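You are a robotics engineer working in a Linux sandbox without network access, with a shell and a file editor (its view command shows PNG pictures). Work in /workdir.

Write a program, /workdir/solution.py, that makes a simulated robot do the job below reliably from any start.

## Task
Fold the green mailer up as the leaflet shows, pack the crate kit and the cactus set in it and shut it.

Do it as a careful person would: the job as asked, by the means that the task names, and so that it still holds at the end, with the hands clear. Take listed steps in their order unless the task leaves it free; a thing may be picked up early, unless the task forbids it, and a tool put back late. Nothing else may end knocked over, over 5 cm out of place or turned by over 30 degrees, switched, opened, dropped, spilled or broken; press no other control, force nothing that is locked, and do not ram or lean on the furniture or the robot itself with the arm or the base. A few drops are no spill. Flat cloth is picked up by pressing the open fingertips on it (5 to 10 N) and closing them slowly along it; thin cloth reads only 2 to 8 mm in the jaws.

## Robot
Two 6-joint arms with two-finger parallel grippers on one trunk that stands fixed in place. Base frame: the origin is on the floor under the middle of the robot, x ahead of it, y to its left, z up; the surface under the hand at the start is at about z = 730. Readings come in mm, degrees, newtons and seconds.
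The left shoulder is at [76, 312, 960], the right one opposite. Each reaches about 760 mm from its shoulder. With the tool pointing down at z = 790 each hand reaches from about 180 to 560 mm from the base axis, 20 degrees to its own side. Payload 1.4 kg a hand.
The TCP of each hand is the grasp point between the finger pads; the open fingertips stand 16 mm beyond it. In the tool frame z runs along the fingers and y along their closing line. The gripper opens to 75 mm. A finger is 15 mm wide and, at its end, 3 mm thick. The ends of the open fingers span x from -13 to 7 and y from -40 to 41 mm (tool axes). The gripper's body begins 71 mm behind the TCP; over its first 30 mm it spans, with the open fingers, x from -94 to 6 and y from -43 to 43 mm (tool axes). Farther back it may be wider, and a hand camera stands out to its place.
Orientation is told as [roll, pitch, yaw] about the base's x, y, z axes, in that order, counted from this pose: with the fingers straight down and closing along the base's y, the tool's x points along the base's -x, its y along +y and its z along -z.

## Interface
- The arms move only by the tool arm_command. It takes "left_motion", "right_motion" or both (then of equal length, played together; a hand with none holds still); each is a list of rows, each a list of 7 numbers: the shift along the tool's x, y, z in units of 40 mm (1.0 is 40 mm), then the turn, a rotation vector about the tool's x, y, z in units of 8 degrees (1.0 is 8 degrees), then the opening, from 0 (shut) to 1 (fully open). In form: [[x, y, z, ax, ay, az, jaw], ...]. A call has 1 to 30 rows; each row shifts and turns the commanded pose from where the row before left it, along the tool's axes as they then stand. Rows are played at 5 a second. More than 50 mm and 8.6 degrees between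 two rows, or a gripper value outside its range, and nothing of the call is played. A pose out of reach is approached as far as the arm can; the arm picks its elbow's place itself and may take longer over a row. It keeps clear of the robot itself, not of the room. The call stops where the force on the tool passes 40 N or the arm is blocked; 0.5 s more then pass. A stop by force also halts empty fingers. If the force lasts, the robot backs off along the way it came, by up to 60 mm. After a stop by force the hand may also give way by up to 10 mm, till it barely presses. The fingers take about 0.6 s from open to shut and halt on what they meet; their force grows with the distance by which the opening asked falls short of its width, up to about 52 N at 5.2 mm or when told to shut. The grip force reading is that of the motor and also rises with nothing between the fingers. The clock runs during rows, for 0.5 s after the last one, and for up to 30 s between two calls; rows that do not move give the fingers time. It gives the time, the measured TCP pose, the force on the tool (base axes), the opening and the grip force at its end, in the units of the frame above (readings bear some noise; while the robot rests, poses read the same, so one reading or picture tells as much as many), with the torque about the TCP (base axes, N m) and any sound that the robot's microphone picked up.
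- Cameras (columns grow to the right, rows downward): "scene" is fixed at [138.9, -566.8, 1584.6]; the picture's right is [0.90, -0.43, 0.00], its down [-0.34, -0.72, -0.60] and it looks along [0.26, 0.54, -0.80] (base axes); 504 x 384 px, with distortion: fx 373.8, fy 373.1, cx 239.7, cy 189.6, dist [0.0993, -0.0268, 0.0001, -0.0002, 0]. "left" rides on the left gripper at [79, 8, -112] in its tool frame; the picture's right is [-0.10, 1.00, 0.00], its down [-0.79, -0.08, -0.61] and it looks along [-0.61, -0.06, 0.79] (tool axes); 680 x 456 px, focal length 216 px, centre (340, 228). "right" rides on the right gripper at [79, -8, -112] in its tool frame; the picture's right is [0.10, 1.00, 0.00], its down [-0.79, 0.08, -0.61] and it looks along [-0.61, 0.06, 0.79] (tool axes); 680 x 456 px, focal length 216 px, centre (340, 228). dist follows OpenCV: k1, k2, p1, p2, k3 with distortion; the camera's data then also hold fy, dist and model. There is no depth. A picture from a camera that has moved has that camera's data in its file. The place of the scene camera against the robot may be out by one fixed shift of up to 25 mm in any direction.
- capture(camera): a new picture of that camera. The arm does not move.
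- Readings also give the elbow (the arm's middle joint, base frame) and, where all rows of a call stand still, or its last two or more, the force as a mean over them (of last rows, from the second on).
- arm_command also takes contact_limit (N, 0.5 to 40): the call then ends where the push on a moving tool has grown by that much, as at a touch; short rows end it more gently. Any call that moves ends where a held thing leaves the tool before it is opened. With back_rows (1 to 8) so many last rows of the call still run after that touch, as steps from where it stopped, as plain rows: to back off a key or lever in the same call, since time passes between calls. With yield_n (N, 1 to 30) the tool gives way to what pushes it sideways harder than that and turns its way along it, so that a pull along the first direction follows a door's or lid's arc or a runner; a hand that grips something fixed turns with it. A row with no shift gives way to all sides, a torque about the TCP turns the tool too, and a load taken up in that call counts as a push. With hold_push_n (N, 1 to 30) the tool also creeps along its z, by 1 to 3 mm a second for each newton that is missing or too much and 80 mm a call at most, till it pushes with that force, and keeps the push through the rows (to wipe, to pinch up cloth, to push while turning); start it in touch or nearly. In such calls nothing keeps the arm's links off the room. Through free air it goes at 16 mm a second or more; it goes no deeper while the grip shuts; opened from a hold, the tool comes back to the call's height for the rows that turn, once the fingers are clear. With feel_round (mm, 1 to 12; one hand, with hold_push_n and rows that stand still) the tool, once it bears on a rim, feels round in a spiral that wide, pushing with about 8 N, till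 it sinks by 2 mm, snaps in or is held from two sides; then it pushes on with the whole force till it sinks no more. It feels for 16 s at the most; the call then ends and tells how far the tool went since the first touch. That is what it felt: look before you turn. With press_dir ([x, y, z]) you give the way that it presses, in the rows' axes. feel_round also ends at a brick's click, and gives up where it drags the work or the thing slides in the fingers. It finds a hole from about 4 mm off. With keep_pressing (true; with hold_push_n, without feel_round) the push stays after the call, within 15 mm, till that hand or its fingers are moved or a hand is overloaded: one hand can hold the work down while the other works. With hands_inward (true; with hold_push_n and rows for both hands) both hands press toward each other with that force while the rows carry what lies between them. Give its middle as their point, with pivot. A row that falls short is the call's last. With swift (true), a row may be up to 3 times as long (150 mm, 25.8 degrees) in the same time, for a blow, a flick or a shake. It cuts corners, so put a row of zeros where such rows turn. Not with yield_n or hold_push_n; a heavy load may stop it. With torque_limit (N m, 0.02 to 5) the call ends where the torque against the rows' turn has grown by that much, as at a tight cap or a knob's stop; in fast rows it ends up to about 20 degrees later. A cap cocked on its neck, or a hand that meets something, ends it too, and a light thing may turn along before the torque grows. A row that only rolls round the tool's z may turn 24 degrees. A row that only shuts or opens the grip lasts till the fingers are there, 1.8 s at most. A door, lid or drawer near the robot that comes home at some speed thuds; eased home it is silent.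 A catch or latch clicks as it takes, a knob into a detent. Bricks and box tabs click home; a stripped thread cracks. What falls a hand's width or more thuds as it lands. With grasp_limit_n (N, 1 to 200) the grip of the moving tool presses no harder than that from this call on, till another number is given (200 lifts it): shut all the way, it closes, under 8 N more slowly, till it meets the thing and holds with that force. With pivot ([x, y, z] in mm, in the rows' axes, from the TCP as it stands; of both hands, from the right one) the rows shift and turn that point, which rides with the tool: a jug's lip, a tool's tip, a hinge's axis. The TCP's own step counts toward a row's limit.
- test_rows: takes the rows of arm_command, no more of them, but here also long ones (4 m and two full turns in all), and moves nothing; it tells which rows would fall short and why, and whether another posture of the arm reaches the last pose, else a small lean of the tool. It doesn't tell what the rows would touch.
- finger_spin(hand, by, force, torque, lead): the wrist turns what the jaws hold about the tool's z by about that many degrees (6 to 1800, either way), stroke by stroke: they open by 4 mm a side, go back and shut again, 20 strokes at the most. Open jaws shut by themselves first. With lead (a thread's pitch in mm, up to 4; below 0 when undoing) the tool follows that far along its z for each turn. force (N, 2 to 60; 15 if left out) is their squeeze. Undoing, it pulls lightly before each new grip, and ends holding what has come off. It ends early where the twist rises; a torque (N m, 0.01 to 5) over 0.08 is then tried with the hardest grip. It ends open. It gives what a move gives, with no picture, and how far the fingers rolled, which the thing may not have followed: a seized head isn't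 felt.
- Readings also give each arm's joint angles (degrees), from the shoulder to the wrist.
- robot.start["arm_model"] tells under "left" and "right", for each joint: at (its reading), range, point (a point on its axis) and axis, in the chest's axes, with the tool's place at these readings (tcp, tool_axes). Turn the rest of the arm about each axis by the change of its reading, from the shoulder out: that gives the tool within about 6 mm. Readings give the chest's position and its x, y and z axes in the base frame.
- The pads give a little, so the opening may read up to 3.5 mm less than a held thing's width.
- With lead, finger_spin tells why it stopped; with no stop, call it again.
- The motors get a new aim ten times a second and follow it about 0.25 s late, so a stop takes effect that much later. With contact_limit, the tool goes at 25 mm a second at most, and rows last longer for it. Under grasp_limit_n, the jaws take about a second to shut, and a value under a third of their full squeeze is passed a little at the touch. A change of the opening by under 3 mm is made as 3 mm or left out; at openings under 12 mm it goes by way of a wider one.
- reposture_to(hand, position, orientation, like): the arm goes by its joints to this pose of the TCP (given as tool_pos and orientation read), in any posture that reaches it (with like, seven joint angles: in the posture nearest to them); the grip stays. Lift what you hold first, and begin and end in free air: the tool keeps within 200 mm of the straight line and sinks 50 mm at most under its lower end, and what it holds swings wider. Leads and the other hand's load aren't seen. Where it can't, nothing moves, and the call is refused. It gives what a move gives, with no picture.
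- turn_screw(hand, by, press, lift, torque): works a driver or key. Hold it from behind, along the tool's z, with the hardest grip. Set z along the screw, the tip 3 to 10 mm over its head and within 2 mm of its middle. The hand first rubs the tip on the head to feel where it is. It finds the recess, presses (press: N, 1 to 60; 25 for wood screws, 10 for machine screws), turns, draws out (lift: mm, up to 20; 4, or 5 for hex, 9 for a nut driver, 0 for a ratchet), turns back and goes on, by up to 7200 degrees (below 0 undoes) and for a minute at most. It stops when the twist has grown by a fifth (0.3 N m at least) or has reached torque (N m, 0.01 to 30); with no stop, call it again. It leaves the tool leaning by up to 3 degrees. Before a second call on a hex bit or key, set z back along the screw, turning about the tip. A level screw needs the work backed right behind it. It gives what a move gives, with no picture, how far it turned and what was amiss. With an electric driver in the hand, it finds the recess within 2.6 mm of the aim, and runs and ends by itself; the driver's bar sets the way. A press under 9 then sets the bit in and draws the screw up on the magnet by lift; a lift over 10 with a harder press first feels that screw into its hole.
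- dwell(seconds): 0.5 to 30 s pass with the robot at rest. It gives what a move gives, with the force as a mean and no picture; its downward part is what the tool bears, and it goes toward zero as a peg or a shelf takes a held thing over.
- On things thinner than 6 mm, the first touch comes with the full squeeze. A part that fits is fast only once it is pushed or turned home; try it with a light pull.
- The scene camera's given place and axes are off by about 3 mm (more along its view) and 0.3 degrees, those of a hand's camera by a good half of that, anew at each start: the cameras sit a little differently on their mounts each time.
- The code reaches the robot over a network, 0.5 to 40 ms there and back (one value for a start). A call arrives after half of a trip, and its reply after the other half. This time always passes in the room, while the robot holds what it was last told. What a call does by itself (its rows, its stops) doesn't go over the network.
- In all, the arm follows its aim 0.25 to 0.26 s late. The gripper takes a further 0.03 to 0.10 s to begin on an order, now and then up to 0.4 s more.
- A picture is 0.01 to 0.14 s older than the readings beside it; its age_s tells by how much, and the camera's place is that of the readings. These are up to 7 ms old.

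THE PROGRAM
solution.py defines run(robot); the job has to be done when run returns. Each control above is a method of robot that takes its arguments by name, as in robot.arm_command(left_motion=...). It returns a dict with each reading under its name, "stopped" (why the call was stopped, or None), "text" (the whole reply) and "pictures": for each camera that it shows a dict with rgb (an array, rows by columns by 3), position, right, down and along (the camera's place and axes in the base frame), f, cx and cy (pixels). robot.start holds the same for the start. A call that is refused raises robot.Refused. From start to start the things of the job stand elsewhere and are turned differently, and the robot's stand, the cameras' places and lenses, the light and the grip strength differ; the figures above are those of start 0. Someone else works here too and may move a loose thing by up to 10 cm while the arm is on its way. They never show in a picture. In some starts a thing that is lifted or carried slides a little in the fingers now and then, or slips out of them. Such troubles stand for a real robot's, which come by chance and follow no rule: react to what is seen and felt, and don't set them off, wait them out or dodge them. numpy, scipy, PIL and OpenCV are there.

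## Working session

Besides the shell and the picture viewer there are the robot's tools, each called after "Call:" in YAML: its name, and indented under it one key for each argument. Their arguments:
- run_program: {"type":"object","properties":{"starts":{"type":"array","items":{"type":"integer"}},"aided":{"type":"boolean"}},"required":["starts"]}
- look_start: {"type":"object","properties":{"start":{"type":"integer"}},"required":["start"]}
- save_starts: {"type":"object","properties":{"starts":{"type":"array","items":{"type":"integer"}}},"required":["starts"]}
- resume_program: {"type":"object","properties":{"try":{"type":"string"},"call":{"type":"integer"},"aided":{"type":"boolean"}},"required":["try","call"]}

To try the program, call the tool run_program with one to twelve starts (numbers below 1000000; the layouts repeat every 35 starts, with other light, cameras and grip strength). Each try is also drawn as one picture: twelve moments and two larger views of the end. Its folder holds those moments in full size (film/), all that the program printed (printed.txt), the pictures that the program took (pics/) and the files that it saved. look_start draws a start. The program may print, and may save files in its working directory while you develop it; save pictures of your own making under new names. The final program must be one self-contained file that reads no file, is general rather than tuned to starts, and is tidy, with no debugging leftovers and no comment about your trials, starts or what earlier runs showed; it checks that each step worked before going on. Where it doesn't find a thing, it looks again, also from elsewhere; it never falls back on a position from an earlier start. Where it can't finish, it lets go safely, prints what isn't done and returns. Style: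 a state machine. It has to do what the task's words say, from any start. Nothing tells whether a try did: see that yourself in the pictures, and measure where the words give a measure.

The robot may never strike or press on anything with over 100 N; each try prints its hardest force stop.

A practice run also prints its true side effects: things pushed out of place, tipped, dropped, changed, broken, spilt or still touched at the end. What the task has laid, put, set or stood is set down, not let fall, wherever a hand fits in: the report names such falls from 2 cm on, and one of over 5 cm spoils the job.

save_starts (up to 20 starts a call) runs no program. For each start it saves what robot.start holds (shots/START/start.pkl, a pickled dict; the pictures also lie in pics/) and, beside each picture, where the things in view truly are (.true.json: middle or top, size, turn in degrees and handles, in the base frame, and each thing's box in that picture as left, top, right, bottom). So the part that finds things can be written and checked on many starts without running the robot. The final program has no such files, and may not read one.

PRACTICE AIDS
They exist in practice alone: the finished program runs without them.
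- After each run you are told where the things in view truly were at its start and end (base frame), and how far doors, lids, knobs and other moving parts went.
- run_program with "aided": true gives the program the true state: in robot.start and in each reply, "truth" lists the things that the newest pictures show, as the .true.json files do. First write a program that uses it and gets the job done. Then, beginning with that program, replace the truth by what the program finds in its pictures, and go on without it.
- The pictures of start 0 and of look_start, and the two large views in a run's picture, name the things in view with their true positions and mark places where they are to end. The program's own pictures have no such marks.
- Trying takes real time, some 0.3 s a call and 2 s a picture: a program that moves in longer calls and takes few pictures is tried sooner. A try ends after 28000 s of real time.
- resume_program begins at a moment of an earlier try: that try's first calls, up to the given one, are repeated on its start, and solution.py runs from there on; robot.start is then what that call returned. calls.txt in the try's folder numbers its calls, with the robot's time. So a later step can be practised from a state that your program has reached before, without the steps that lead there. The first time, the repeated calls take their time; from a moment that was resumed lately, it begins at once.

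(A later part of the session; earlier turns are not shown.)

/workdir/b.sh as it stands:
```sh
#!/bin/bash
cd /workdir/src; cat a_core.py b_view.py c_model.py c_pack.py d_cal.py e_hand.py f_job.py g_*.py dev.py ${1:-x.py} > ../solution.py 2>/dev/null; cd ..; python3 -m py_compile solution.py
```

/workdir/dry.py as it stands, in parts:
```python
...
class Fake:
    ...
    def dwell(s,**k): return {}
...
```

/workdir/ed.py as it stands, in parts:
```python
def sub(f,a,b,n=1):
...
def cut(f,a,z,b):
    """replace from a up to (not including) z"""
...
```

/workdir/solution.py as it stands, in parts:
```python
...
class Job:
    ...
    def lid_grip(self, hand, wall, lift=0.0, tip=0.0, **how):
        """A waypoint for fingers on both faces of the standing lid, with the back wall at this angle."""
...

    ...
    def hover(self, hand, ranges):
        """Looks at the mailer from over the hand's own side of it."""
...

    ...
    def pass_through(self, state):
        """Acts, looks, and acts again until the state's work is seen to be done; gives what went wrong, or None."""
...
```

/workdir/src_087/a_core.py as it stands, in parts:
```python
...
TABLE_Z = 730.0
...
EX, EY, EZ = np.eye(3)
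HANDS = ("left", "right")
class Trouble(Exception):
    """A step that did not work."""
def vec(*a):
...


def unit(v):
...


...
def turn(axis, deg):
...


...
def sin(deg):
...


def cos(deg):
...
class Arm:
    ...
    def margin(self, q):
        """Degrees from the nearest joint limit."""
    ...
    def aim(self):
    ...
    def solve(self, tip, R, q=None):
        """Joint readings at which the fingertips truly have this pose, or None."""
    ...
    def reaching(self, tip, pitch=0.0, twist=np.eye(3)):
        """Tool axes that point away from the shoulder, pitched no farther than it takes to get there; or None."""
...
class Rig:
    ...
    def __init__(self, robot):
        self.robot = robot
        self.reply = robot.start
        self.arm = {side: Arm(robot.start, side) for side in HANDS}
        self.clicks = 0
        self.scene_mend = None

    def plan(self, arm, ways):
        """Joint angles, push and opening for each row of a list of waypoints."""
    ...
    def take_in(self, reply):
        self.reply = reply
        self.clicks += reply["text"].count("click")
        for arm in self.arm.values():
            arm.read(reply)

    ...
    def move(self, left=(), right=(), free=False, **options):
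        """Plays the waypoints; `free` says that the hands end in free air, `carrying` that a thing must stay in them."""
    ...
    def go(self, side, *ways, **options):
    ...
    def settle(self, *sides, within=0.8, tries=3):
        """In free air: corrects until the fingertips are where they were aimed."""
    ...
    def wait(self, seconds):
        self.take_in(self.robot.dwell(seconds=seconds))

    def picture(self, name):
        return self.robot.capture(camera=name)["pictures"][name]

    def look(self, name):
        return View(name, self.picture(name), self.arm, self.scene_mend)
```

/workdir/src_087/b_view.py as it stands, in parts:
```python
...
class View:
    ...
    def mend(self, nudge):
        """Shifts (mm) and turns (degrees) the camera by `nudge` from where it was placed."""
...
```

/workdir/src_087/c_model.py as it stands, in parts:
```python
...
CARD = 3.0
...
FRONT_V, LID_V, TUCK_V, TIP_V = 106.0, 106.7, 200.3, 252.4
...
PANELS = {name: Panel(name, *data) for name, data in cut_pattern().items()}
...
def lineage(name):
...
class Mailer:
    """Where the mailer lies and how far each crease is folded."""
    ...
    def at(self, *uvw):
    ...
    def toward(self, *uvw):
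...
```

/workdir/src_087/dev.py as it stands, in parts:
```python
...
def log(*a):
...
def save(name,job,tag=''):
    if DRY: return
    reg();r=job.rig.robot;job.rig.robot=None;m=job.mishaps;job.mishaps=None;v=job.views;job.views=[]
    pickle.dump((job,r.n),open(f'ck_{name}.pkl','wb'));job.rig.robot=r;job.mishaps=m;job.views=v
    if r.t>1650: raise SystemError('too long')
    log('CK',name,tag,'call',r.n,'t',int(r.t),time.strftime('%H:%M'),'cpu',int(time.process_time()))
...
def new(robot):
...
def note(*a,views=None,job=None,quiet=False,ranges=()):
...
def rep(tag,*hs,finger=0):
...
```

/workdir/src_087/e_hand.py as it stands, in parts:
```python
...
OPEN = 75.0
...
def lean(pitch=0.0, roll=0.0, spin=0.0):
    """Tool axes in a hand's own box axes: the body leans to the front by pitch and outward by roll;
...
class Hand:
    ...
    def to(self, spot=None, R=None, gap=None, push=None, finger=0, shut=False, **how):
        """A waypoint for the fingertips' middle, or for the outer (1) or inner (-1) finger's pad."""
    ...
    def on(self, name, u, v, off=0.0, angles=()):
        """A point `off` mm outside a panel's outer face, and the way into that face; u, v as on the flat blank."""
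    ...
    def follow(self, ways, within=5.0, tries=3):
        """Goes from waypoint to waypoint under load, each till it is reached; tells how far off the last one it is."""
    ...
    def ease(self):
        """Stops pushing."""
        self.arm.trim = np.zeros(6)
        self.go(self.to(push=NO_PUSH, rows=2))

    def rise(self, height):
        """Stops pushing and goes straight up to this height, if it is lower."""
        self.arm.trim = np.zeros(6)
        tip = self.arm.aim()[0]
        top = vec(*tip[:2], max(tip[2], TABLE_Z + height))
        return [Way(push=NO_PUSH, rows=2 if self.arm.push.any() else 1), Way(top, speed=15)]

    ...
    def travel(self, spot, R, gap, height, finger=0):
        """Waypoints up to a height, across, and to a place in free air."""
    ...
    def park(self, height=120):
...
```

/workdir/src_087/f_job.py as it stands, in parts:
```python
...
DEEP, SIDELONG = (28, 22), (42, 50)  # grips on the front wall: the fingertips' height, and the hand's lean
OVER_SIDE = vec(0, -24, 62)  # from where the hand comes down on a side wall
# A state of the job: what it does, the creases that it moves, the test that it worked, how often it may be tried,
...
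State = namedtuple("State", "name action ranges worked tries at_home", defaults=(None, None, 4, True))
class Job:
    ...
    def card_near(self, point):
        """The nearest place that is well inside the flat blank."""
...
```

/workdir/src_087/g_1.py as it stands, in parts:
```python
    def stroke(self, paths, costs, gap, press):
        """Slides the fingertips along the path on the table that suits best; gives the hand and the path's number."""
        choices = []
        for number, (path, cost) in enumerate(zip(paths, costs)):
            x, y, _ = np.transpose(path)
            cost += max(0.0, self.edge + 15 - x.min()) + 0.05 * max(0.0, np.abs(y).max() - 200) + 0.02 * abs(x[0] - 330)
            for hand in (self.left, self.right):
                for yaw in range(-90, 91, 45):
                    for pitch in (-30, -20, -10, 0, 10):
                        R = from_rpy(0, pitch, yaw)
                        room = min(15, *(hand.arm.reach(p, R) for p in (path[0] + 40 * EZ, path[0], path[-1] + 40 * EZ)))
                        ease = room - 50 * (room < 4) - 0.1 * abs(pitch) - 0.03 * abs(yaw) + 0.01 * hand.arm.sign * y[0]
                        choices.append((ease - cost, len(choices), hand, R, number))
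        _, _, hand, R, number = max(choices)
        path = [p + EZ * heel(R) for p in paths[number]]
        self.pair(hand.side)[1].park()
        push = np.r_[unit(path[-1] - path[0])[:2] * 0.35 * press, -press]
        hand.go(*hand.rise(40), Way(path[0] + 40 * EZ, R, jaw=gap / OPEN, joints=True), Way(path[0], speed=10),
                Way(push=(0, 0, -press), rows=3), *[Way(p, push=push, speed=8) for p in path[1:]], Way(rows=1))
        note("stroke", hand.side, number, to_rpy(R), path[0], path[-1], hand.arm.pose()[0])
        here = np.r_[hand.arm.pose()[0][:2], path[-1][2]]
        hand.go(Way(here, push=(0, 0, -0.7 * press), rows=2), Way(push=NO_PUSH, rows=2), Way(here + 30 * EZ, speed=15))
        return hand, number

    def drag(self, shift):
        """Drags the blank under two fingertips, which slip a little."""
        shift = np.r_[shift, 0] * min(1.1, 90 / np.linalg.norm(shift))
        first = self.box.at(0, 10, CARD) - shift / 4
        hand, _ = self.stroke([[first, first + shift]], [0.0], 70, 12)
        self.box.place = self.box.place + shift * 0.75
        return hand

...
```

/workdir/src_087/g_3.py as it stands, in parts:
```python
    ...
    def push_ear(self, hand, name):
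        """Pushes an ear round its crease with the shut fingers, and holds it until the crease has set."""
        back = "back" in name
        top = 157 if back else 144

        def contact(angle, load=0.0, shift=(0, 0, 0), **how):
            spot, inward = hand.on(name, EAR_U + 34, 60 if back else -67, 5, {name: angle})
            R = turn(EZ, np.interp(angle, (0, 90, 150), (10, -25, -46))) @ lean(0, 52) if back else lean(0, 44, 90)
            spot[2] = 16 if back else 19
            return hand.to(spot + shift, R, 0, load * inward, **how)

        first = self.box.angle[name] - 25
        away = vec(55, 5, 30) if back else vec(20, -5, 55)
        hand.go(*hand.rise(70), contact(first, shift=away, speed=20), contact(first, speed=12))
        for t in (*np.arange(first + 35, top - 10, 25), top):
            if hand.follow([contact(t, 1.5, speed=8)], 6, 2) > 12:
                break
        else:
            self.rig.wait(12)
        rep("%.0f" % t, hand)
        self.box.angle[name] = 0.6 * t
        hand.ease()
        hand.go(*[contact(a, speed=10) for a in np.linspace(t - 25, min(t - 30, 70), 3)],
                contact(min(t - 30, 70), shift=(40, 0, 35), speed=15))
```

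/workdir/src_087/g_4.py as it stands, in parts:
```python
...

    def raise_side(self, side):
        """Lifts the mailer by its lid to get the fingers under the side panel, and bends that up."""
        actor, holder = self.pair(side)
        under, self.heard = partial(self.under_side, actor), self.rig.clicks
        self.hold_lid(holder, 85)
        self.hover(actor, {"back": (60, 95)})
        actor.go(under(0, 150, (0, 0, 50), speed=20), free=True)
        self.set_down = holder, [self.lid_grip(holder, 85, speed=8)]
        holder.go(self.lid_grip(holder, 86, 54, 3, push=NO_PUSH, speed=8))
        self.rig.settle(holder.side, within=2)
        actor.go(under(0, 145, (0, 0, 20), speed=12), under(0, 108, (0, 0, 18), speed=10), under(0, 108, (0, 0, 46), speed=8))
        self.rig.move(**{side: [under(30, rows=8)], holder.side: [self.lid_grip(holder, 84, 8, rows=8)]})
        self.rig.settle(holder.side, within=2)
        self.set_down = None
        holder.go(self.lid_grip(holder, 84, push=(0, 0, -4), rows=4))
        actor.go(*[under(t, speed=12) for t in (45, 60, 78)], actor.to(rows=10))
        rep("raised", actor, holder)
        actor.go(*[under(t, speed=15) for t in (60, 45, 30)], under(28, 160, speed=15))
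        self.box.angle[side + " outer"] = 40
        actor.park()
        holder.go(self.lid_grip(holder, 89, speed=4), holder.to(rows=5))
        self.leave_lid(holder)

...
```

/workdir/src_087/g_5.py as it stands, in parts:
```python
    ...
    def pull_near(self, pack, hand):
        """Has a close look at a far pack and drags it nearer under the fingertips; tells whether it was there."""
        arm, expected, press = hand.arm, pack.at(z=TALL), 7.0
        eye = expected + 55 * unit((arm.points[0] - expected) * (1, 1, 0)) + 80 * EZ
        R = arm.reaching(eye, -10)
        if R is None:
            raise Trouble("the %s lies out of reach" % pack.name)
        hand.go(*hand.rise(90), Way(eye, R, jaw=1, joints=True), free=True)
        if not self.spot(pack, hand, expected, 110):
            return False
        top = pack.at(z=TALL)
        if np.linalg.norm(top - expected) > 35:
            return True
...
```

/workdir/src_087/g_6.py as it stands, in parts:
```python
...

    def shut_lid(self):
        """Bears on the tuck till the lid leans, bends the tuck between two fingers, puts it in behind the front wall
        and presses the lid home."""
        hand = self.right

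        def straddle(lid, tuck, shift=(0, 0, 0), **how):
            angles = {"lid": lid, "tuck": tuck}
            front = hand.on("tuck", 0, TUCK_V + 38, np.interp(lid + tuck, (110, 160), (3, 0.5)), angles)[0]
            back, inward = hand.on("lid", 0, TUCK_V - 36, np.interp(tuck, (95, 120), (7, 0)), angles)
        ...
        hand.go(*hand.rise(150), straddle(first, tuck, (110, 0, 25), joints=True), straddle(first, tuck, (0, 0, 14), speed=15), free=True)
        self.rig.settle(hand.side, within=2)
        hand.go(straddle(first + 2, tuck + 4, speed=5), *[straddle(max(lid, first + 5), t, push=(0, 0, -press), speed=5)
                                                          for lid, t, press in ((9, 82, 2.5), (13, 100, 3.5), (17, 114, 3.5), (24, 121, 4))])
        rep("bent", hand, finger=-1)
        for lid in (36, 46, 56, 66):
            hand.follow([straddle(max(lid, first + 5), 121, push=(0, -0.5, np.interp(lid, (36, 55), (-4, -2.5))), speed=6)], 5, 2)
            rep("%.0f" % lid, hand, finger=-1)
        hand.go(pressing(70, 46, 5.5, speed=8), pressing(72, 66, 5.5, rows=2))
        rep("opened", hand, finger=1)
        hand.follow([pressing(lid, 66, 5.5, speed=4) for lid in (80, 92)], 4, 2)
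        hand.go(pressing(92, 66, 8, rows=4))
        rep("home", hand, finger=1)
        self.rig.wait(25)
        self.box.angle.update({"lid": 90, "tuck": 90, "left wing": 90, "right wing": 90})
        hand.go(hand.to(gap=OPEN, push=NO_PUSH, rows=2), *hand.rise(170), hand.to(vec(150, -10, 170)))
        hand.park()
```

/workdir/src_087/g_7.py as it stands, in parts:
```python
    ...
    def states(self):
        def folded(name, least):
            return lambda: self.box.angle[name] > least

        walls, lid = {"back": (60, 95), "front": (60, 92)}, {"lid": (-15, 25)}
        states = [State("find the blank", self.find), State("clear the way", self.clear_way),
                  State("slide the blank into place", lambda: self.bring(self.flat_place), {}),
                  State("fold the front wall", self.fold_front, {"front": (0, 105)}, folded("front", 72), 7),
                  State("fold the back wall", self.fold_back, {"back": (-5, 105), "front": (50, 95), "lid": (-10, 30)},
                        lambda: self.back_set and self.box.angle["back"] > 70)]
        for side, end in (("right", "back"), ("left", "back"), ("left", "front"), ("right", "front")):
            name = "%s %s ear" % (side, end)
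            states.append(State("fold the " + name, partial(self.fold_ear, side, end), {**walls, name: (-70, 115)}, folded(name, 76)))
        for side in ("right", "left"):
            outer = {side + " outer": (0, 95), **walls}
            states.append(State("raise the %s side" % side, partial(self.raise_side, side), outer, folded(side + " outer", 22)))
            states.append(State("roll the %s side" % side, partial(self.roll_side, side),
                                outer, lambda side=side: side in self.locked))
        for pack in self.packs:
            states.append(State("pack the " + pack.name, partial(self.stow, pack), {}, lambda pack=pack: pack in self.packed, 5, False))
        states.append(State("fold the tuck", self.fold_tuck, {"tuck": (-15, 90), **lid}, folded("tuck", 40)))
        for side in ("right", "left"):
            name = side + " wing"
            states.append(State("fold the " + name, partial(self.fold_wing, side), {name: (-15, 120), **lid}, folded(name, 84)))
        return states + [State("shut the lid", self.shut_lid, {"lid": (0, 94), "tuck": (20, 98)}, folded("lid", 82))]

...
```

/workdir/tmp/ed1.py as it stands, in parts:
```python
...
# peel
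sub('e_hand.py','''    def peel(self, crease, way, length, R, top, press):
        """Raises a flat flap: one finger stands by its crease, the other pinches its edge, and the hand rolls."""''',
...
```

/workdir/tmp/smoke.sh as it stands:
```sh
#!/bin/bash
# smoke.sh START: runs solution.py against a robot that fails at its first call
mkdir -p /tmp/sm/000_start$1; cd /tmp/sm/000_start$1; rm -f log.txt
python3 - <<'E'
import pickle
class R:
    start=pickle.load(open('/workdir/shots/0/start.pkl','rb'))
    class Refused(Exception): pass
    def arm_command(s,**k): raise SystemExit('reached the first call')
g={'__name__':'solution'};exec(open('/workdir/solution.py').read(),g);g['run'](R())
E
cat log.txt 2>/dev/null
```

```bash
cd /workdir && cp -r src src_089 && cat ed.py && cat > tmp/e90.py <<'E'
from ed import *
# still before pictures
sub('a_core.py','''        self.clicks = 0
        self.scene_mend = None
''','''        self.clicks = 0
        self.scene_mend = None
        self.still = True
''')
sub('a_core.py','''        self.reply = reply
        self.clicks +=''','''        self.reply, self.still = reply, False
        self.clicks +=''')
sub('a_core.py','''        self.take_in(self.robot.dwell(seconds=seconds))
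''','''        self.take_in(self.robot.dwell(seconds=seconds))
        self.still = True
''')
sub('a_core.py','''    def look(self, name):
        return''','''    def look(self, name):
        if name in HANDS and not self.still:  # an arm swings on for a moment, which its readings do not show
            self.wait(1.2)
        return''')
sub('e_hand.py','''        top = vec(*tip[:2], max(tip[2], TABLE_Z + height))
        return''','''        top, inward = vec(*tip[:2], max(tip[2], TABLE_Z + height)), unit((self.arm.points[0] - tip) * (1, 1, 0))
        tops = (top + nearer * inward for nearer in range(0, 61, 15))
        top = next((p for p in tops if self.arm.margin(self.arm.solve(p, R, self.arm.q_aim)) > 1), top)
        return''')
sub('e_hand.py','''        self.arm.trim = np.zeros(6)
        tip = self.arm.aim()[0]
''','''        self.arm.trim = np.zeros(6)
        tip, R = self.arm.aim()
''')
sub('e_hand.py','''"""Stops pushing and goes straight up to this height, if it is lower."""''','''"""Stops pushing and goes up to this height, if it is lower: straight up, as far as the arm reaches."""''')
sub('g_5.py','R = arm.reaching(eye, -10)','R = arm.reaching(eye, -20)')
# drag
sub('g_1.py','''        first = self.box.at(0, 10, CARD) - shift / 4
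''','''        on_table = (self.edge + 20 - min(0, shift[0]), -999, 0)
        first = self.card_near(np.maximum(self.box.at(0, 10, 0) - shift / 4, on_table)) + CARD * EZ
''')
sub('g_1.py','''                        choices.append(''','''                        ease -= 25 * (R[:, 2] @ unit(path[-1] - path[0]) > 0.2)  # fingers that point ahead jam
                        choices.append(''')
sub('g_3.py','top = 157 if back else 144','top = 157 if back else 149')
cut('g_6.py','    def shut_lid(self):','        hand.go(pressing(70, 46, 5.5, speed=8)','''    def straddle(self, lid, tuck, least=0.0, shift=(0, 0, 0), **how):
        """A waypoint for the right hand astride the lid's top, one finger on the tuck and one behind the lid;
        it leans forward by `least` or more."""
        hand, angles = self.right, {"lid": lid, "tuck": tuck}
        front = hand.on("tuck", 0, TUCK_V + 38, np.interp(lid + tuck, (110, 160), (3, 0.5)), angles)[0]
        back, inward = hand.on("lid", 0, TUCK_V - 36, np.interp(tuck, (95, 120), (7, 0)), angles)
        span = back - front
        pitch = max(np.degrees(np.arctan2(span[2], span[1])), np.interp(lid, (0, 25), (6, 2)), least)
        gap = span @ inward / (vec(0, cos(pitch), sin(pitch)) @ inward)
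        return hand.to(front + shift, turn(EX, pitch) @ lean(0, 32, 90), min(OPEN, gap), finger=-1, **how)

    def bend_tuck(self):
        """Comes down astride the lid's top and bends the tuck in between the fingers; gives the lid's angle by then."""
        hand = self.right
        self.hover(hand, {"tuck": (25, 90), "lid": (-15, 60)})
        first, tuck = self.box.angle["lid"], self.box.angle["tuck"]
        hand.go(*hand.rise(150), self.straddle(first, tuck, shift=(110, 0, 25), joints=True),
                self.straddle(first, tuck, shift=(0, 0, 14), speed=15), free=True)
        self.rig.settle(hand.side, within=2)
        least, down = min(first + 5, 44), np.interp(first, (21, 28, 45), (-1, -0.55, 0)) * EZ
        hand.go(self.straddle(first + 2, tuck + 4, speed=5),
                *[self.straddle(max(lid, least), t, push=press * down, speed=5) for lid, t, press in ((9, 82, 2.5), (13, 100, 3.5), (17, 114, 3.5))])
        return least, down

    def leave_tuck(self, lid):
        """Lets the lid and the tuck spring back slowly, and takes the hand away."""
        hand = self.right
        hand.ease()
        hand.go(*[self.straddle(share * lid, tuck, speed=6) for share, tuck in ((0.75, 116), (0.6, 98), (0.55, 76))],
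                self.straddle(0.55 * lid, 72, shift=(0, 0, 20), speed=8), self.straddle(0.55 * lid, 72, shift=(110, 0, 35), speed=20))
        self.box.angle.update({"lid": 0.55 * lid, "tuck": 72})
        hand.park()

    def tip_lid(self):
        """Sets the stiff lid's crease: tips the lid by its top, with one finger flat behind it."""
        least, down = self.bend_tuck()
        self.right.go(self.straddle(max(24, least), 121, 21, push=4 * down, speed=5))
        rep("bent", self.right, finger=-1)
        self.right.follow([self.straddle(36, 121, 33, push=(0, -0.5, -4), speed=6)], 5, 2)
        self.rig.wait(2)
        rep("36", self.right, finger=-1)
        self.leave_tuck(36)

    def shut_lid(self):
        """Brings the lid down with the tuck bent in, puts that behind the front wall and presses the lid home."""
        hand = self.right

        def pressing(lid, gap, press, **how):
            spot = hand.on("lid", 0, TUCK_V - 34, 2, {"lid": lid})[0]
            return hand.to(spot, turn(EX, 12) @ lean(0, 32, 90), gap, (0, 0, -press), 1, **how)

        least, down = self.bend_tuck()
        hand.go(self.straddle(max(24, least), 121, push=4 * down, speed=5))
        rep("bent", hand, finger=-1)
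        for lid, press, within, tries in ((36, 4, 5, 2), (46, 3.2, 5, 2), (56, 2.5, 4, 2), (68, 2.5, 2.5, 4)):
            off = hand.follow([self.straddle(max(lid, least), 121, push=max(press * down[2], -press) * EZ - 0.5 * EY if lid < 50 else (0, -0.5, -press), speed=6)], within, tries)
            rep("%.0f" % lid, hand, finger=-1)
        if off > 7:
            hand.go(self.straddle(56, 121, speed=6))
            self.leave_tuck(55)
            raise Trouble("the lid does not come down")
''')
sub('g_7.py','''        return states + [State("shut the lid",''','''        states.append(State("tip the lid", self.tip_lid, {"lid": (-5, 45), "tuck": (30, 95)}, folded("lid", 14)))
        return states + [State("shut the lid",''')
sub('dev.py','r.t>1650','r.t>2300')
E
PYTHONPATH=. python3 tmp/e90.py && sed -n '/def shut_lid/,$p' src/g_6.py
```

```text
def sub(f,a,b,n=1):
    s=open('/workdir/src/'+f).read();assert a in s,(f,a);open('/workdir/src/'+f,'w').write(s.replace(a,b) if n==0 else s.replace(a,b,n))
def cut(f,a,z,b):
    """replace from a up to (not including) z"""
    s=open('/workdir/src/'+f).read();i=s.index(a);k=s.index(z,i) if z else len(s);open('/workdir/src/'+f,'w').write(s[:i]+b+s[k:])
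    def shut_lid(self):
        """Brings the lid down with the tuck bent in, puts that behind the front wall and presses the lid home."""
        hand = self.right

        def pressing(lid, gap, press, **how):
            spot = hand.on("lid", 0, TUCK_V - 34, 2, {"lid": lid})[0]
            return hand.to(spot, turn(EX, 12) @ lean(0, 32, 90), gap, (0, 0, -press), 1, **how)

        least, down = self.bend_tuck()
        hand.go(self.straddle(max(24, least), 121, push=4 * down, speed=5))
        rep("bent", hand, finger=-1)
        for lid, press, within, tries in ((36, 4, 5, 2), (46, 3.2, 5, 2), (56, 2.5, 4, 2), (68, 2.5, 2.5, 4)):
            off = hand.follow([self.straddle(max(lid, least), 121, push=max(press * down[2], -press) * EZ - 0.5 * EY if lid < 50 else (0, -0.5, -press), speed=6)], within, tries)
            rep("%.0f" % lid, hand, finger=-1)
        if off > 7:
            hand.go(self.straddle(56, 121, speed=6))
            self.leave_tuck(55)
            raise Trouble("the lid does not come down")
        hand.go(pressing(70, 46, 5.5, speed=8), pressing(72, 66, 5.5, rows=2))
        rep("opened", hand, finger=1)
        hand.follow([pressing(lid, 66, 5.5, speed=4) for lid in (80, 92)], 4, 2)
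        hand.go(pressing(92, 66, 8, rows=4))
        rep("home", hand, finger=1)
        self.rig.wait(25)
        self.box.angle.update({"lid": 90, "tuck": 90, "left wing": 90, "right wing": 90})
        hand.go(hand.to(gap=OPEN, push=NO_PUSH, rows=2), *hand.rise(170), hand.to(vec(150, -10, 170)))
        hand.park()
```

```bash
cd /workdir && cat > tmp/e91.py <<'E'
from ed import *
sub('g_6.py','''            off = hand.follow([self.straddle(max(lid, least), 121, push=max(press * down[2], -press) * EZ - 0.5 * EY if lid < 50 else (0, -0.5, -press), speed=6)], within, tries)
''','''            push = press * (down if lid < 50 else -EZ) - 0.5 * EY
            off = hand.follow([self.straddle(max(lid, least), 121, push=push, speed=6)], within, tries)
''')
sub('g_4.py','''    def raise_side(self, side):''','''    def slid(self, hand, lift):
        """How far the mailer, lifted by its lid, has slid down in the fingers, as this hand's camera shows it."""
        view, hung = self.rig.look(hand.side), Mailer(self.box.place, {**self.box.angle, "back": 89})
        names = [name for name in PANELS if "lid" in lineage(name)]
        note("hang", views=[view], quiet=True)

        def support(shift):
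            view.mend(np.r_[self.box.toward(*shift) - lift * EZ, 0, 0, 0])
            return hung.support(view, names)

        return max(np.mgrid[-4:5:4, -14:3:4, 0:lift + 1:3].reshape(3, -1).T, key=support)[2]

    def raise_side(self, side):''')
sub('g_4.py','''        self.rig.move(**{side: [under(30, rows=8)]''','''        slid = self.slid(actor, 54)
        note("slid", slid)
        if slid > SLID:
            self.set_down = holder, [self.lid_grip(holder, 85, slid, speed=8)]
            actor.go(under(0, 165, (0, 0, 50), speed=12))
            raise Trouble("the mailer slid in the fingers")
        self.rig.move(**{side: [under(30, rows=8)]''')
sub('f_job.py','''OVER_SIDE = vec''','''SLID = 99
OVER_SIDE = vec''')
E
PYTHONPATH=. python3 tmp/e91.py && cat > src/x6.py <<'E'
@guard
def run(robot):
    j=new(robot);n=int(os.getcwd().split('start')[-1].split('/')[0]);plan=FORCE.get(n,'')
    log('FORCE',plan)
    def slip(mm):
        def hold(hand,wall):
            del j.hold_lid
            R = turn(EX, 6) @ lean(0, 42, 90)
            spot = hand.on("lid", 25, LID_V + 84+mm, -CARD / 2)[0] + 8 * EY
            hand.go(*hand.travel(spot - 85 * R[:, 2], R, OPEN, 200), hand.to(spot, speed=15), free=True)
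            hand.go(j.lid_grip(hand, wall, mm, speed=8), hand.to(gap=0, rows=6), hand.to(push=(0, 0, -2), rows=3), grasp_limit_n=200)
            j.holder, j.box.angle["back"] = hand, wall
        def slid(hand,lift):
            del j.slid
            log('FORCED slid',mm,'seen',j.slid(hand,lift));globals()['SLID']=10;return mm
        j.hold_lid=hold;j.slid=slid
        real=j.stand_clear
        def sc():
            del j.stand_clear;globals()['SLID']=99;real()
        j.stand_clear=sc
    for number,state in enumerate(j.states()):
        save("s%d"%number,j,state.name)
        if number==9 and 'D' in plan: slip(36)
        if number==11 and 'E' in plan: slip(20)
        if j.pass_through(state):
            log("GAVE UP",state.name)
            if number in (1,13,14): continue
            return
    save("end",j,"END")
FORCE={232:'D',241:'E',202:'E',248:'D'}
E
./b.sh x6.py && tmp/smoke.sh 232 && python3 tmp/feas.py "[(405,0)]" | tail -5
```

```text
FORCE D
CK s0 find the blank call 0 t 0 05:41 cpu 0reached the first call
multiprocessing.pool.RemoteTraceback: 
"""
Traceback (most recent call last):
  File "/workdir/tmp/feas.py", line 24, in one
    try: f()
         ~^^
  File "/workdir/tmp/feas.py", line 19, in <lambda>
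    steps+=[(s[0]+f.__name__[:4],lambda s=s,f=f:f(s)) for s in('right','left') for f in (j.raise_side,j.roll_side)]+[(s[0]+'stow',lambda s=s:stow(s)) for s in HANDS]+[('tuck',j.fold_tuck)]+[(s[0]+'wing',lambda s=s:j.fold_wing(s)) for s in HANDS]+[('shut',j.shut_lid)]
                                                ~^^^
  File "<string>", line 1548, in raise_side
  File "<string>", line 1535, in slid
  File "<string>", line 1532, in support
AttributeError: 'NoneType' object has no attribute 'mend'
"""

The above exception was the direct cause of the following exception:

Traceback (most recent call last):
  File "/workdir/tmp/feas.py", line 30, in <module>
    with mp.Pool(8) as P: print('\n'.join(P.map(one,eval(sys.argv[1]))))
                                          ~~~~~^^^^^^^^^^^^^^^^^^^^^^^
AttributeError: 'NoneType' object has no attribute 'mend'
```

```bash
cd /workdir && cat tmp/feas.py src/dry_dev.py
```

```text
exec(open('/workdir/tmp/lib.py').read())
import traceback,multiprocessing as mp
DRY=True;Rig.anchor=Rig.wait=Rig.look=lambda s,n:None;Rig.settle=lambda s,*a,**k:None;Job.observe=lambda *a,**k:1.0;Job.check_grip=lambda *a,**k:None;Job.bring=lambda *a:None
def mv(self,left=(),right=(),free=False,**o):
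    plans={s:self.plan(self.arm[s],w) for s,w in zip(HANDS,(left,right)) if w};cl=(np.zeros((1,3)),['x'])
    n=max(len(p) for p in plans.values())
    for k in range(n):
        for s,p in plans.items():
            if k<len(p): a=self.arm[s];a.row(*p[k]);a.q=a.q_aim;a.gap=max(9,a.jaw*75 or JOB.__dict__[s].gap)
        if k%2==0 or k==n-1: W[:]=np.minimum(W,clear(self,cl)[0][:5])
    self.clicks+=0
Rig.move=mv
def one(p):
    global JOB,W
    JOB=j=job(0,(*p,-90));j.home=vec(*p,-90);b=j.box;out=[];j.flat_place=vec(*p,-90)
    def stow(side):
        h=j.pair(side)[0];j.take=lambda p,h:h;j.seek=lambda p:h;j.spot=lambda *a:True;a=h.arm;a.q=a.q_aim=a.solve(vec(530,a.sign*170,775),j.pack_grip(h,30*h.arm.sign-90));j.stow(j.packs[0])
    steps=[('front',j.fold_front),('raise',j.raise_back),('set',j.set_back)]+[(s[0]+e[0]+'ear',lambda s=s,e=e:j.fold_ear(s,e)) for s,e in(('right','back'),('left','back'),('left','front'),('right','front'))]
    steps+=[(s[0]+f.__name__[:4],lambda s=s,f=f:f(s)) for s in('right','left') for f in (j.raise_side,j.roll_side)]+[(s[0]+'stow',lambda s=s:stow(s)) for s in HANDS]+[('tuck',j.fold_tuck)]+[(s[0]+'wing',lambda s=s:j.fold_wing(s)) for s in HANDS]+[('shut',j.shut_lid)]
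    for name,f in steps:
        W=np.full(5,99.)
        for h in(j.left,j.right):
            a=h.arm;a.q=a.q_aim=a.solve(vec(270,a.sign*380,900),DOWN);a.cmd=a.fk(a.q)
        try: f()
        except Trouble as e:
            if 'tab is' not in str(e): out.append(f'{name}:X{str(e)[4]}'+str(np.round(b.local(vec(*map(float,str(e).split('[')[1][:-1].split())))).astype(int).tolist()).replace(' ',''));continue
        bad=[f'{k}{x:.0f}' for k,x,l in zip(('arms','hands','table','joint','plank'),W,(15,5,3,3,8)) if x<l]
        if bad: out.append(name+':'+','.join(bad))
    return f'{p} '+' '.join(out)
with mp.Pool(8) as P: print('\n'.join(P.map(one,eval(sys.argv[1]))))
def hand_spheres(gap,sg):
    o=[]
    for t in np.linspace(0,1,6):
        for s in(-1,1):
            for k in(0,.5,1): o.append([-(78*t-2)*k*(t>0),s*(gap/2*(1-t)+(10+gap*.25)*t+2),12-78*t,4+7*t])
    for a in np.linspace(-79,-9,4):
        for b in np.linspace(-28,28,4): o.append([a,b,-86,16])
    for z in np.linspace(-110,-150,3): o.append([-44,0,z,33])
    for t in np.linspace(0,1,8): o.append([82*t-44*(1-t),8*sg*t,-116*t-125*(1-t),8 if t<1 else 16])
    return np.array(o)
def bodies(a,q,j):
    t=np.linspace(0,1,7)[:,None];cap=lambda a,b,r:np.c_[a+(b-a)*t,np.full(7,r)]
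    p,R,Q,A=a.chain(q);rad=unit(Q[4]-Q[5]-A[5]*((Q[4]-Q[5])@A[5]));ax=A[4]*np.sign(A[4]@rad);T=lambda *v:p+R@vec(*v)
    P=np.vstack([cap(Q[2],Q[3],38),cap(Q[3],Q[3],55),cap(Q[4]-ax*24,Q[4]+ax*21,38),cap(Q[5]-R[:,2]*6,Q[5]-R[:,2]*40,35),cap(T(-44,0,-100),T(-44,0,-130),35),cap(T(-57,0,-86),T(-20,0,-86),41),cap(T(-44,0,-140),T(85,8*a.sign,-125),20)])
    p,R=a.fk(q+a.cal[:6]);h=hand_spheres(j*75,a.sign);return P,np.c_[h[:,:3]@R.T+p,h[:,3]]
GRID=np.mgrid[-208:209:6,-104:254:6].reshape(2,-1).T+.1
GR={n:np.c_[GRID[p.holds(GRID)],np.full(p.holds(GRID).sum(),1.5)] for n,p in PANELS.items()}
def cloud(box):
    f=box.frames();return np.vstack([GR[n]@f[n][0].T+f[n][1] for n in PANELS]),sum([[n]*len(GR[n]) for n in PANELS],[])
def clear(rig,cl):
    B=[bodies(a,a.q,a.jaw) for a in rig.arm.values()];P=[b[0] for b in B];S=[b[1] for b in B]
    D=lambda X:np.linalg.norm(X[0][:,None,:3]-X[1][None,:,:3],axis=2)-X[0][:,3:]-X[1][:,3]
    d=D(P);d[28:,28:]=99
    X=np.vstack([s[12:] for s in S]+[p[:28] for p in P]);e=np.linalg.norm(X[:,None,:3]-cl[0],axis=2)-X[:,3:]
    k=np.unravel_index(e.argmin(),e.shape);Y=np.vstack(S+[p[14:] for p in P])
    plank=(np.linalg.norm(np.maximum(np.c_[Y[:,0]-150,np.abs(Y[:,2]-835)-15],0),axis=1)-Y[:,3]).min()
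    return [d.min(),D(S).min(),min((s[36:,2]-s[36:,3]).min() for s in S)-730,min(a.margin(a.q) for a in rig.arm.values()),plank,e.min()],cl[1][k[1]]+'/'+('L','R','arm','arm')[k[0]//(len(S[0])-12)]+str(k[0]%(len(S[0])-12)+12)
def dry_move(self,left=(),right=(),free=False,**o):
    import traceback
    plans={s:self.plan(self.arm[s],w) for s,w in zip(HANDS,(left,right)) if w};m=[];nm=[];cl=cloud(JOB.box)
    for k in range(max(len(p) for p in plans.values())):
        for s,p in plans.items():
            if k<len(p): a=self.arm[s];a.row(*p[k]);a.q=a.q_aim;a.gap=max(6,a.jaw*75 or JOB.__dict__[s].gap)
        c,n=clear(self,cl);m.append(c);nm.append(n)
    m=np.array(m);n=nm[m[:,5].argmin()];m=m.min(0)
    bad=[f'{k} {x:.0f}' for k,x,l in zip(('arms','hands','table','joint','plank',n),m,(25,10,5,4,10,3)) if x<l]
    if bad: print('  tight',bad,[f'{f.name}:{f.line[:40]}' for f in traceback.extract_stack()[1:-1] if f.name not in('go','move','run')][-2:])
```

```bash
cd /workdir && sed -i 's/Job.bring=lambda \*a:None/Job.bring=lambda *a:None;Job.slid=lambda *a:0/; s/+\[(.shut.,j.shut_lid)\]/+[("tip",lambda:(b.angle.update(lid=4,tuck=56),j.tip_lid())),("shut",j.shut_lid)]/' tmp/feas.py && python3 tmp/feas.py "[(405,0),(385,15),(428,-18),(365,0)]" | tail -5
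```

```text
(405, 0) 
(385, 15) 
(428, -18) 
(365, 0) set:plank3 rroll:arms15 lroll:arms15
```

Call:
run_program:
  starts: [221,229,219,224,232,241,202,248,249,250,251,252]
  aided: true

```text
start 221: the program ran to its end; ended at 1730 s after 840 calls; force stops 0; side effects: none; picture: runs/090_start221/film.png
truly, at the start (base frame, mm): green mailer middle [293.0, 33.0, 731.0], turned -122.0 degrees; crate kit middle [509.0, 171.0, 738.0], turned 69.0 degrees; green mailer inside top [297.0, 31.0, 733.0], turned -122.0 degrees; cactus set middle [426.0, -194.0, 738.0], turned 145.0 degrees; stair tread middle [318.0, -570.0, 772.0], turned -180.0 degrees; stair tread middle [221.0, -570.0, 772.0], turned -180.0 degrees; newel post middle [420.0, -542.0, 769.0], turned 180.0 degrees; pole sleeve middle [470.0, -542.0, 763.0], turned 180.0 degrees; stair tread middle [318.0, -662.0, 772.0], turned -180.0 degrees; stair tread middle [221.0, -662.0, 772.0], turned -180.0 degrees; glazed roof panel middle [68.0, -560.0, 738.0], turned 180.0 degrees; green mailer left front ear middle [281.0, 158.0, 731.0], turned to -0.0 degrees (shut 90.0, open 0.0); green mailer left inner wall middle [385.0, 183.0, 731.0], turned to -0.0 degrees (shut 90.0, open 0.0); tiled stair base middle [470.0, -675.0, 839.0], turned 180.0 degrees; green mailer left wall top middle [369.0, 156.0, 731.0], turned to -0.0 degrees (shut 90.0, open 0.0); green mailer left outer wall middle [352.0, 129.0, 731.0], turned to -0.0 degrees (shut 90.0, open 0.0)
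truly, at the end (base frame, mm): green mailer middle [481.0, -4.0, 731.0], turned -91.0 degrees; cactus set middle [491.0, -8.0, 758.0], turned 167.0 degrees; stair tread middle [318.0, -570.0, 772.0], turned -180.0 degrees; stair tread middle [221.0, -570.0, 772.0], turned -180.0 degrees; newel post middle [420.0, -542.0, 769.0], turned 180.0 degrees; stair tread middle [318.0, -662.0, 772.0], turned -180.0 degrees; stair tread middle [221.0, -662.0, 772.0], turned -180.0 degrees; green mailer right wall top middle [480.0, -84.0, 790.0], turned to 82.3 degrees (shut 90.0, open 0.0); green mailer right lid wing middle [477.0, -75.0, 800.0], turned to 91.8 degrees (shut 90.0, open 0.0); green mailer right outer wall middle [480.0, -87.0, 761.0], turned to 89.6 degrees (shut 90.0, open 0.0); green mailer left wall top middle [482.0, 76.0, 790.0], turned to 82.3 degrees (shut 90.0, open 0.0); green mailer left lid wing middle [479.0, 67.0, 800.0], turned to 93.4 degrees (shut 90.0, open 0.0); green mailer right inner wall middle [480.0, -80.0, 762.0], turned to 97.0 degrees (shut 90.0, open 0.0); tiled stair base middle [470.0, -675.0, 839.0], turned 180.0 degrees; green mailer left outer wall middle [482.0, 80.0, 761.0], turned to 89.6 degrees (shut 90.0, open 0.0); green mailer left inner wall middle [482.0, 73.0, 762.0], turned to 96.9 degrees (shut 90.0, open 0.0)
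truly, parts that move: green mailer left front ear turns from 90 (shut) to 0 (open) degrees: -0 at the start, -8.1 to 148.5 on the way, 89.4 at the end; green mailer left inner wall turns from 90 (shut) to 0 (open) degrees: -0 at the start, -0 to 118 on the way, 96.9 at the end; green mailer left wall top turns from 90 (shut) to 0 (open) degrees: -0 at the start, -0 to 98.2 on the way, 82.3 at the end; green mailer left outer wall turns from 90 (shut) to 0 (open) degrees: -0 at the start, -0 to 90.4 on the way, 89.6 at the end; green mailer right inner wall turns from 90 (shut) to 0 (open) degrees: -0 at the start, -0.4 to 117.4 on the way, 97 at the end; green mailer right lid wing turns from 90 (shut) to 0 (open) degrees: 0 at the start, 0 to 154.4 on the way, 91.8 at the end; green mailer left back ear turns from 90 (shut) to 0 (open) degrees: 0 at the start, -16.1 to 156.4 on the way, 89.4 at the end; green mailer front wall turns from 90 (shut) to 0 (open) degrees: 0 at the start, 0 to 138.7 on the way, 90.8 at the end

start 229: the program ran to its end; ended at 1355 s after 659 calls; force stops 0; side effects: none; picture: runs/090_start229/film.png
truly, at the start (base frame, mm): green mailer middle [299.0, -12.0, 731.0], turned -99.0 degrees; crate kit middle [488.0, 153.0, 738.0], turned -3.0 degrees; green mailer inside top [303.0, -13.0, 733.0], turned -99.0 degrees; cactus set middle [467.0, -278.0, 738.0], turned 51.0 degrees; newel post middle [420.0, -642.0, 769.0], turned 180.0 degrees; stair tread middle [318.0, -670.0, 772.0], turned -180.0 degrees; stair tread middle [221.0, -670.0, 772.0], turned -180.0 degrees; pole sleeve middle [470.0, -642.0, 763.0], turned 180.0 degrees; stair tread middle [318.0, -762.0, 772.0], turned -180.0 degrees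; stair tread middle [221.0, -762.0, 772.0], turned -180.0 degrees; tiled stair base middle [470.0, -775.0, 839.0], turned 180.0 degrees; stair tread middle [618.0, -664.0, 772.0], turned 0.0 degrees; green mailer left inner wall middle [328.0, 162.0, 731.0], turned to -0.0 degrees (shut 90.0, open 0.0); green mailer right inner wall middle [270.0, -186.0, 731.0], turned to -0.0 degrees (shut 90.0, open 0.0); stair landing middle [618.0, -769.0, 772.0], turned 0.0 degrees; green mailer left wall top middle [323.0, 131.0, 731.0], turned to -0.0 degrees (shut 90.0, open 0.0)
truly, at the end (base frame, mm): newel post middle [420.0, -642.0, 769.0], turned 180.0 degrees; green mailer left wall top middle [395.0, 98.0, 790.0], turned to 87.6 degrees (shut 90.0, open 0.0); stair tread middle [318.0, -670.0, 772.0], turned -180.0 degrees; stair tread middle [221.0, -670.0, 772.0], turned -180.0 degrees; green mailer left outer wall middle [395.0, 101.0, 761.0], turned to 89.5 degrees (shut 90.0, open 0.0); green mailer left inner wall middle [395.0, 94.0, 762.0], turned to 91.7 degrees (shut 90.0, open 0.0); green mailer right wall top middle [399.0, -62.0, 790.0], turned to 84.5 degrees (shut 90.0, open 0.0); pole sleeve middle [470.0, -642.0, 763.0], turned 180.0 degrees; green mailer right outer wall middle [399.0, -66.0, 761.0], turned to 89.5 degrees (shut 90.0, open 0.0); green mailer right inner wall middle [399.0, -59.0, 762.0], turned to 94.8 degrees (shut 90.0, open 0.0); green mailer front wall middle [348.0, 17.0, 760.0], turned to 89.1 degrees (shut 90.0, open 0.0); green mailer lid middle [397.0, 18.0, 787.0], turned to 91.5 degrees (shut 90.0, open 0.0); stair tread middle [318.0, -762.0, 772.0], turned -180.0 degrees; stair tread middle [221.0, -762.0, 772.0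], turned -180.0 degrees
truly, parts that move: green mailer left inner wall turns from 90 (shut) to 0 (open) degrees: -0 at the start, -0 to 109.1 on the way, 91.7 at the end; green mailer right inner wall turns from 90 (shut) to 0 (open) degrees: -0 at the start, -0 to 113.6 on the way, 94.8 at the end; green mailer left wall top turns from 90 (shut) to 0 (open) degrees: -0 at the start, -0 to 98.8 on the way, 87.6 at the end; green mailer right wall top turns from 90 (shut) to 0 (open) degrees: -0 at the start, -0 to 94 on the way, 84.5 at the end; green mailer right outer wall turns from 90 (shut) to 0 (open) degrees: -0 at the start, -1.3 to 90.6 on the way, 89.5 at the end; green mailer right back ear turns from 90 (shut) to 0 (open) degrees: 0 at the start, -15.3 to 154.1 on the way, 89.4 at the end; green mailer left front ear turns from 90 (shut) to 0 (open) degrees: -0 at the start, -9.8 to 156.2 on the way, 89.4 at the end; green mailer left outer wall turns from 90 (shut) to 0 (open) degrees: -0 at the start, -0 to 90.5 on the way, 89.5 at the end

start 219: the program ran to its end; ended at 1348 s after 673 calls; force stops 0; side effects: none; picture: runs/090_start219/film.png
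truly, at the start (base frame, mm): green mailer middle [449.0, -135.0, 731.0], turned -58.0 degrees; crate kit middle [593.0, 117.0, 738.0], turned -174.0 degrees; green mailer inside top [453.0, -132.0, 733.0], turned -58.0 degrees; cactus set middle [641.0, -234.0, 738.0], turned -157.0 degrees; green mailer front wall middle [384.0, -175.0, 731.0], turned to 0.0 degrees (shut 90.0, open 0.0); green mailer right front ear middle [438.0, -260.0, 731.0], turned to -0.0 degrees (shut 90.0, open 0.0); green mailer left front ear middle [332.0, -89.0, 731.0], turned to -0.0 degrees (shut 90.0, open 0.0); green mailer right outer wall middle [509.0, -230.0, 731.0], turned to -0.0 degrees (shut 90.0, open 0.0); green mailer right wall top middle [526.0, -258.0, 731.0], turned to -0.0 degrees (shut 90.0, open 0.0); green mailer left outer wall middle [390.0, -39.0, 731.0], turned to -0.0 degrees (shut 90.0, open 0.0); green mailer right inner wall middle [542.0, -285.0, 731.0], turned to -0.0 degrees (shut 90.0, open 0.0); green mailer left wall top middle [373.0, -11.0, 731.0], turned to -0.0 degrees (shut 90.0, open 0.0); green mailer back wall middle [515.0, -94.0, 731.0], turned to -0.0 degrees (shut 90.0, open 0.0); green mailer right back ear middle [567.0, -180.0, 731.0], turned to 0.0 degrees (shut 90.0, open 0.0); green mailer left inner wall middle [357.0, 15.0, 731.0], turned to -0.0 degrees (shut 90.0, open 0.0); green mailer left back ear middle [461.0, -9.0, 731.0], turned to 0.0 degrees (shut 90.0, open 0.0)
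truly, at the end (base frame, mm): stair tread middle [321.0, -670.0, 772.0], turned -180.0 degrees; green mailer left wall top middle [420.0, 85.0, 790.0], turned to 79.9 degrees (shut 90.0, open 0.0); green mailer right wall top middle [423.0, -75.0, 790.0], turned to 79.1 degrees (shut 90.0, open 0.0); glazed roof panel middle [168.0, -660.0, 738.0], turned 180.0 degrees; stair tread middle [418.0, -670.0, 772.0], turned -180.0 degrees; green mailer left outer wall middle [420.0, 88.0, 761.0], turned to 89.6 degrees (shut 90.0, open 0.0); green mailer right outer wall middle [423.0, -79.0, 761.0], turned to 89.6 degrees (shut 90.0, open 0.0); green mailer left inner wall middle [420.0, 81.0, 763.0], turned to 99.3 degrees (shut 90.0, open 0.0); green mailer right inner wall middle [423.0, -71.0, 763.0], turned to 100.0 degrees (shut 90.0, open 0.0); newel post middle [520.0, -642.0, 769.0], turned 180.0 degrees; green mailer front wall middle [373.0, 4.0, 760.0], turned to 89.1 degrees (shut 90.0, open 0.0); stair tread middle [321.0, -762.0, 772.0], turned -180.0 degrees; green mailer lid middle [422.0, 5.0, 787.0], turned to 91.5 degrees (shut 90.0, open 0.0); stair tread middle [418.0, -762.0, 772.0], turned -180.0 degrees
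truly, parts that move: green mailer front wall turns from 90 (shut) to 0 (open) degrees: 0 at the start, 0 to 140.7 on the way, 89.1 at the end; green mailer right front ear turns from 90 (shut) to 0 (open) degrees: -0 at the start, -12.3 to 151.9 on the way, 89.4 at the end; green mailer left front ear turns from 90 (shut) to 0 (open) degrees: -0 at the start, -12.3 to 155.6 on the way, 89.4 at the end; green mailer right outer wall turns from 90 (shut) to 0 (open) degrees: -0 at the start, -7.1 to 90.4 on the way, 89.6 at the end; green mailer right wall top turns from 90 (shut) to 0 (open) degrees: -0 at the start, -0.3 to 91.8 on the way, 79.1 at the end; green mailer left outer wall turns from 90 (shut) to 0 (open) degrees: -0 at the start, -0 to 90.5 on the way, 89.6 at the end; green mailer right inner wall turns from 90 (shut) to 0 (open) degrees: -0 at the start, -0.4 to 114.6 on the way, 100 at the end; green mailer left wall top turns from 90 (shut) to 0 (open) degrees: -0 at the start, -0 to 99 on the way, 79.9 at the end

start 224: the program ran to its end; ended at 1578 s after 751 calls; force stops 0; side effects: none; picture: runs/090_start224/film.png
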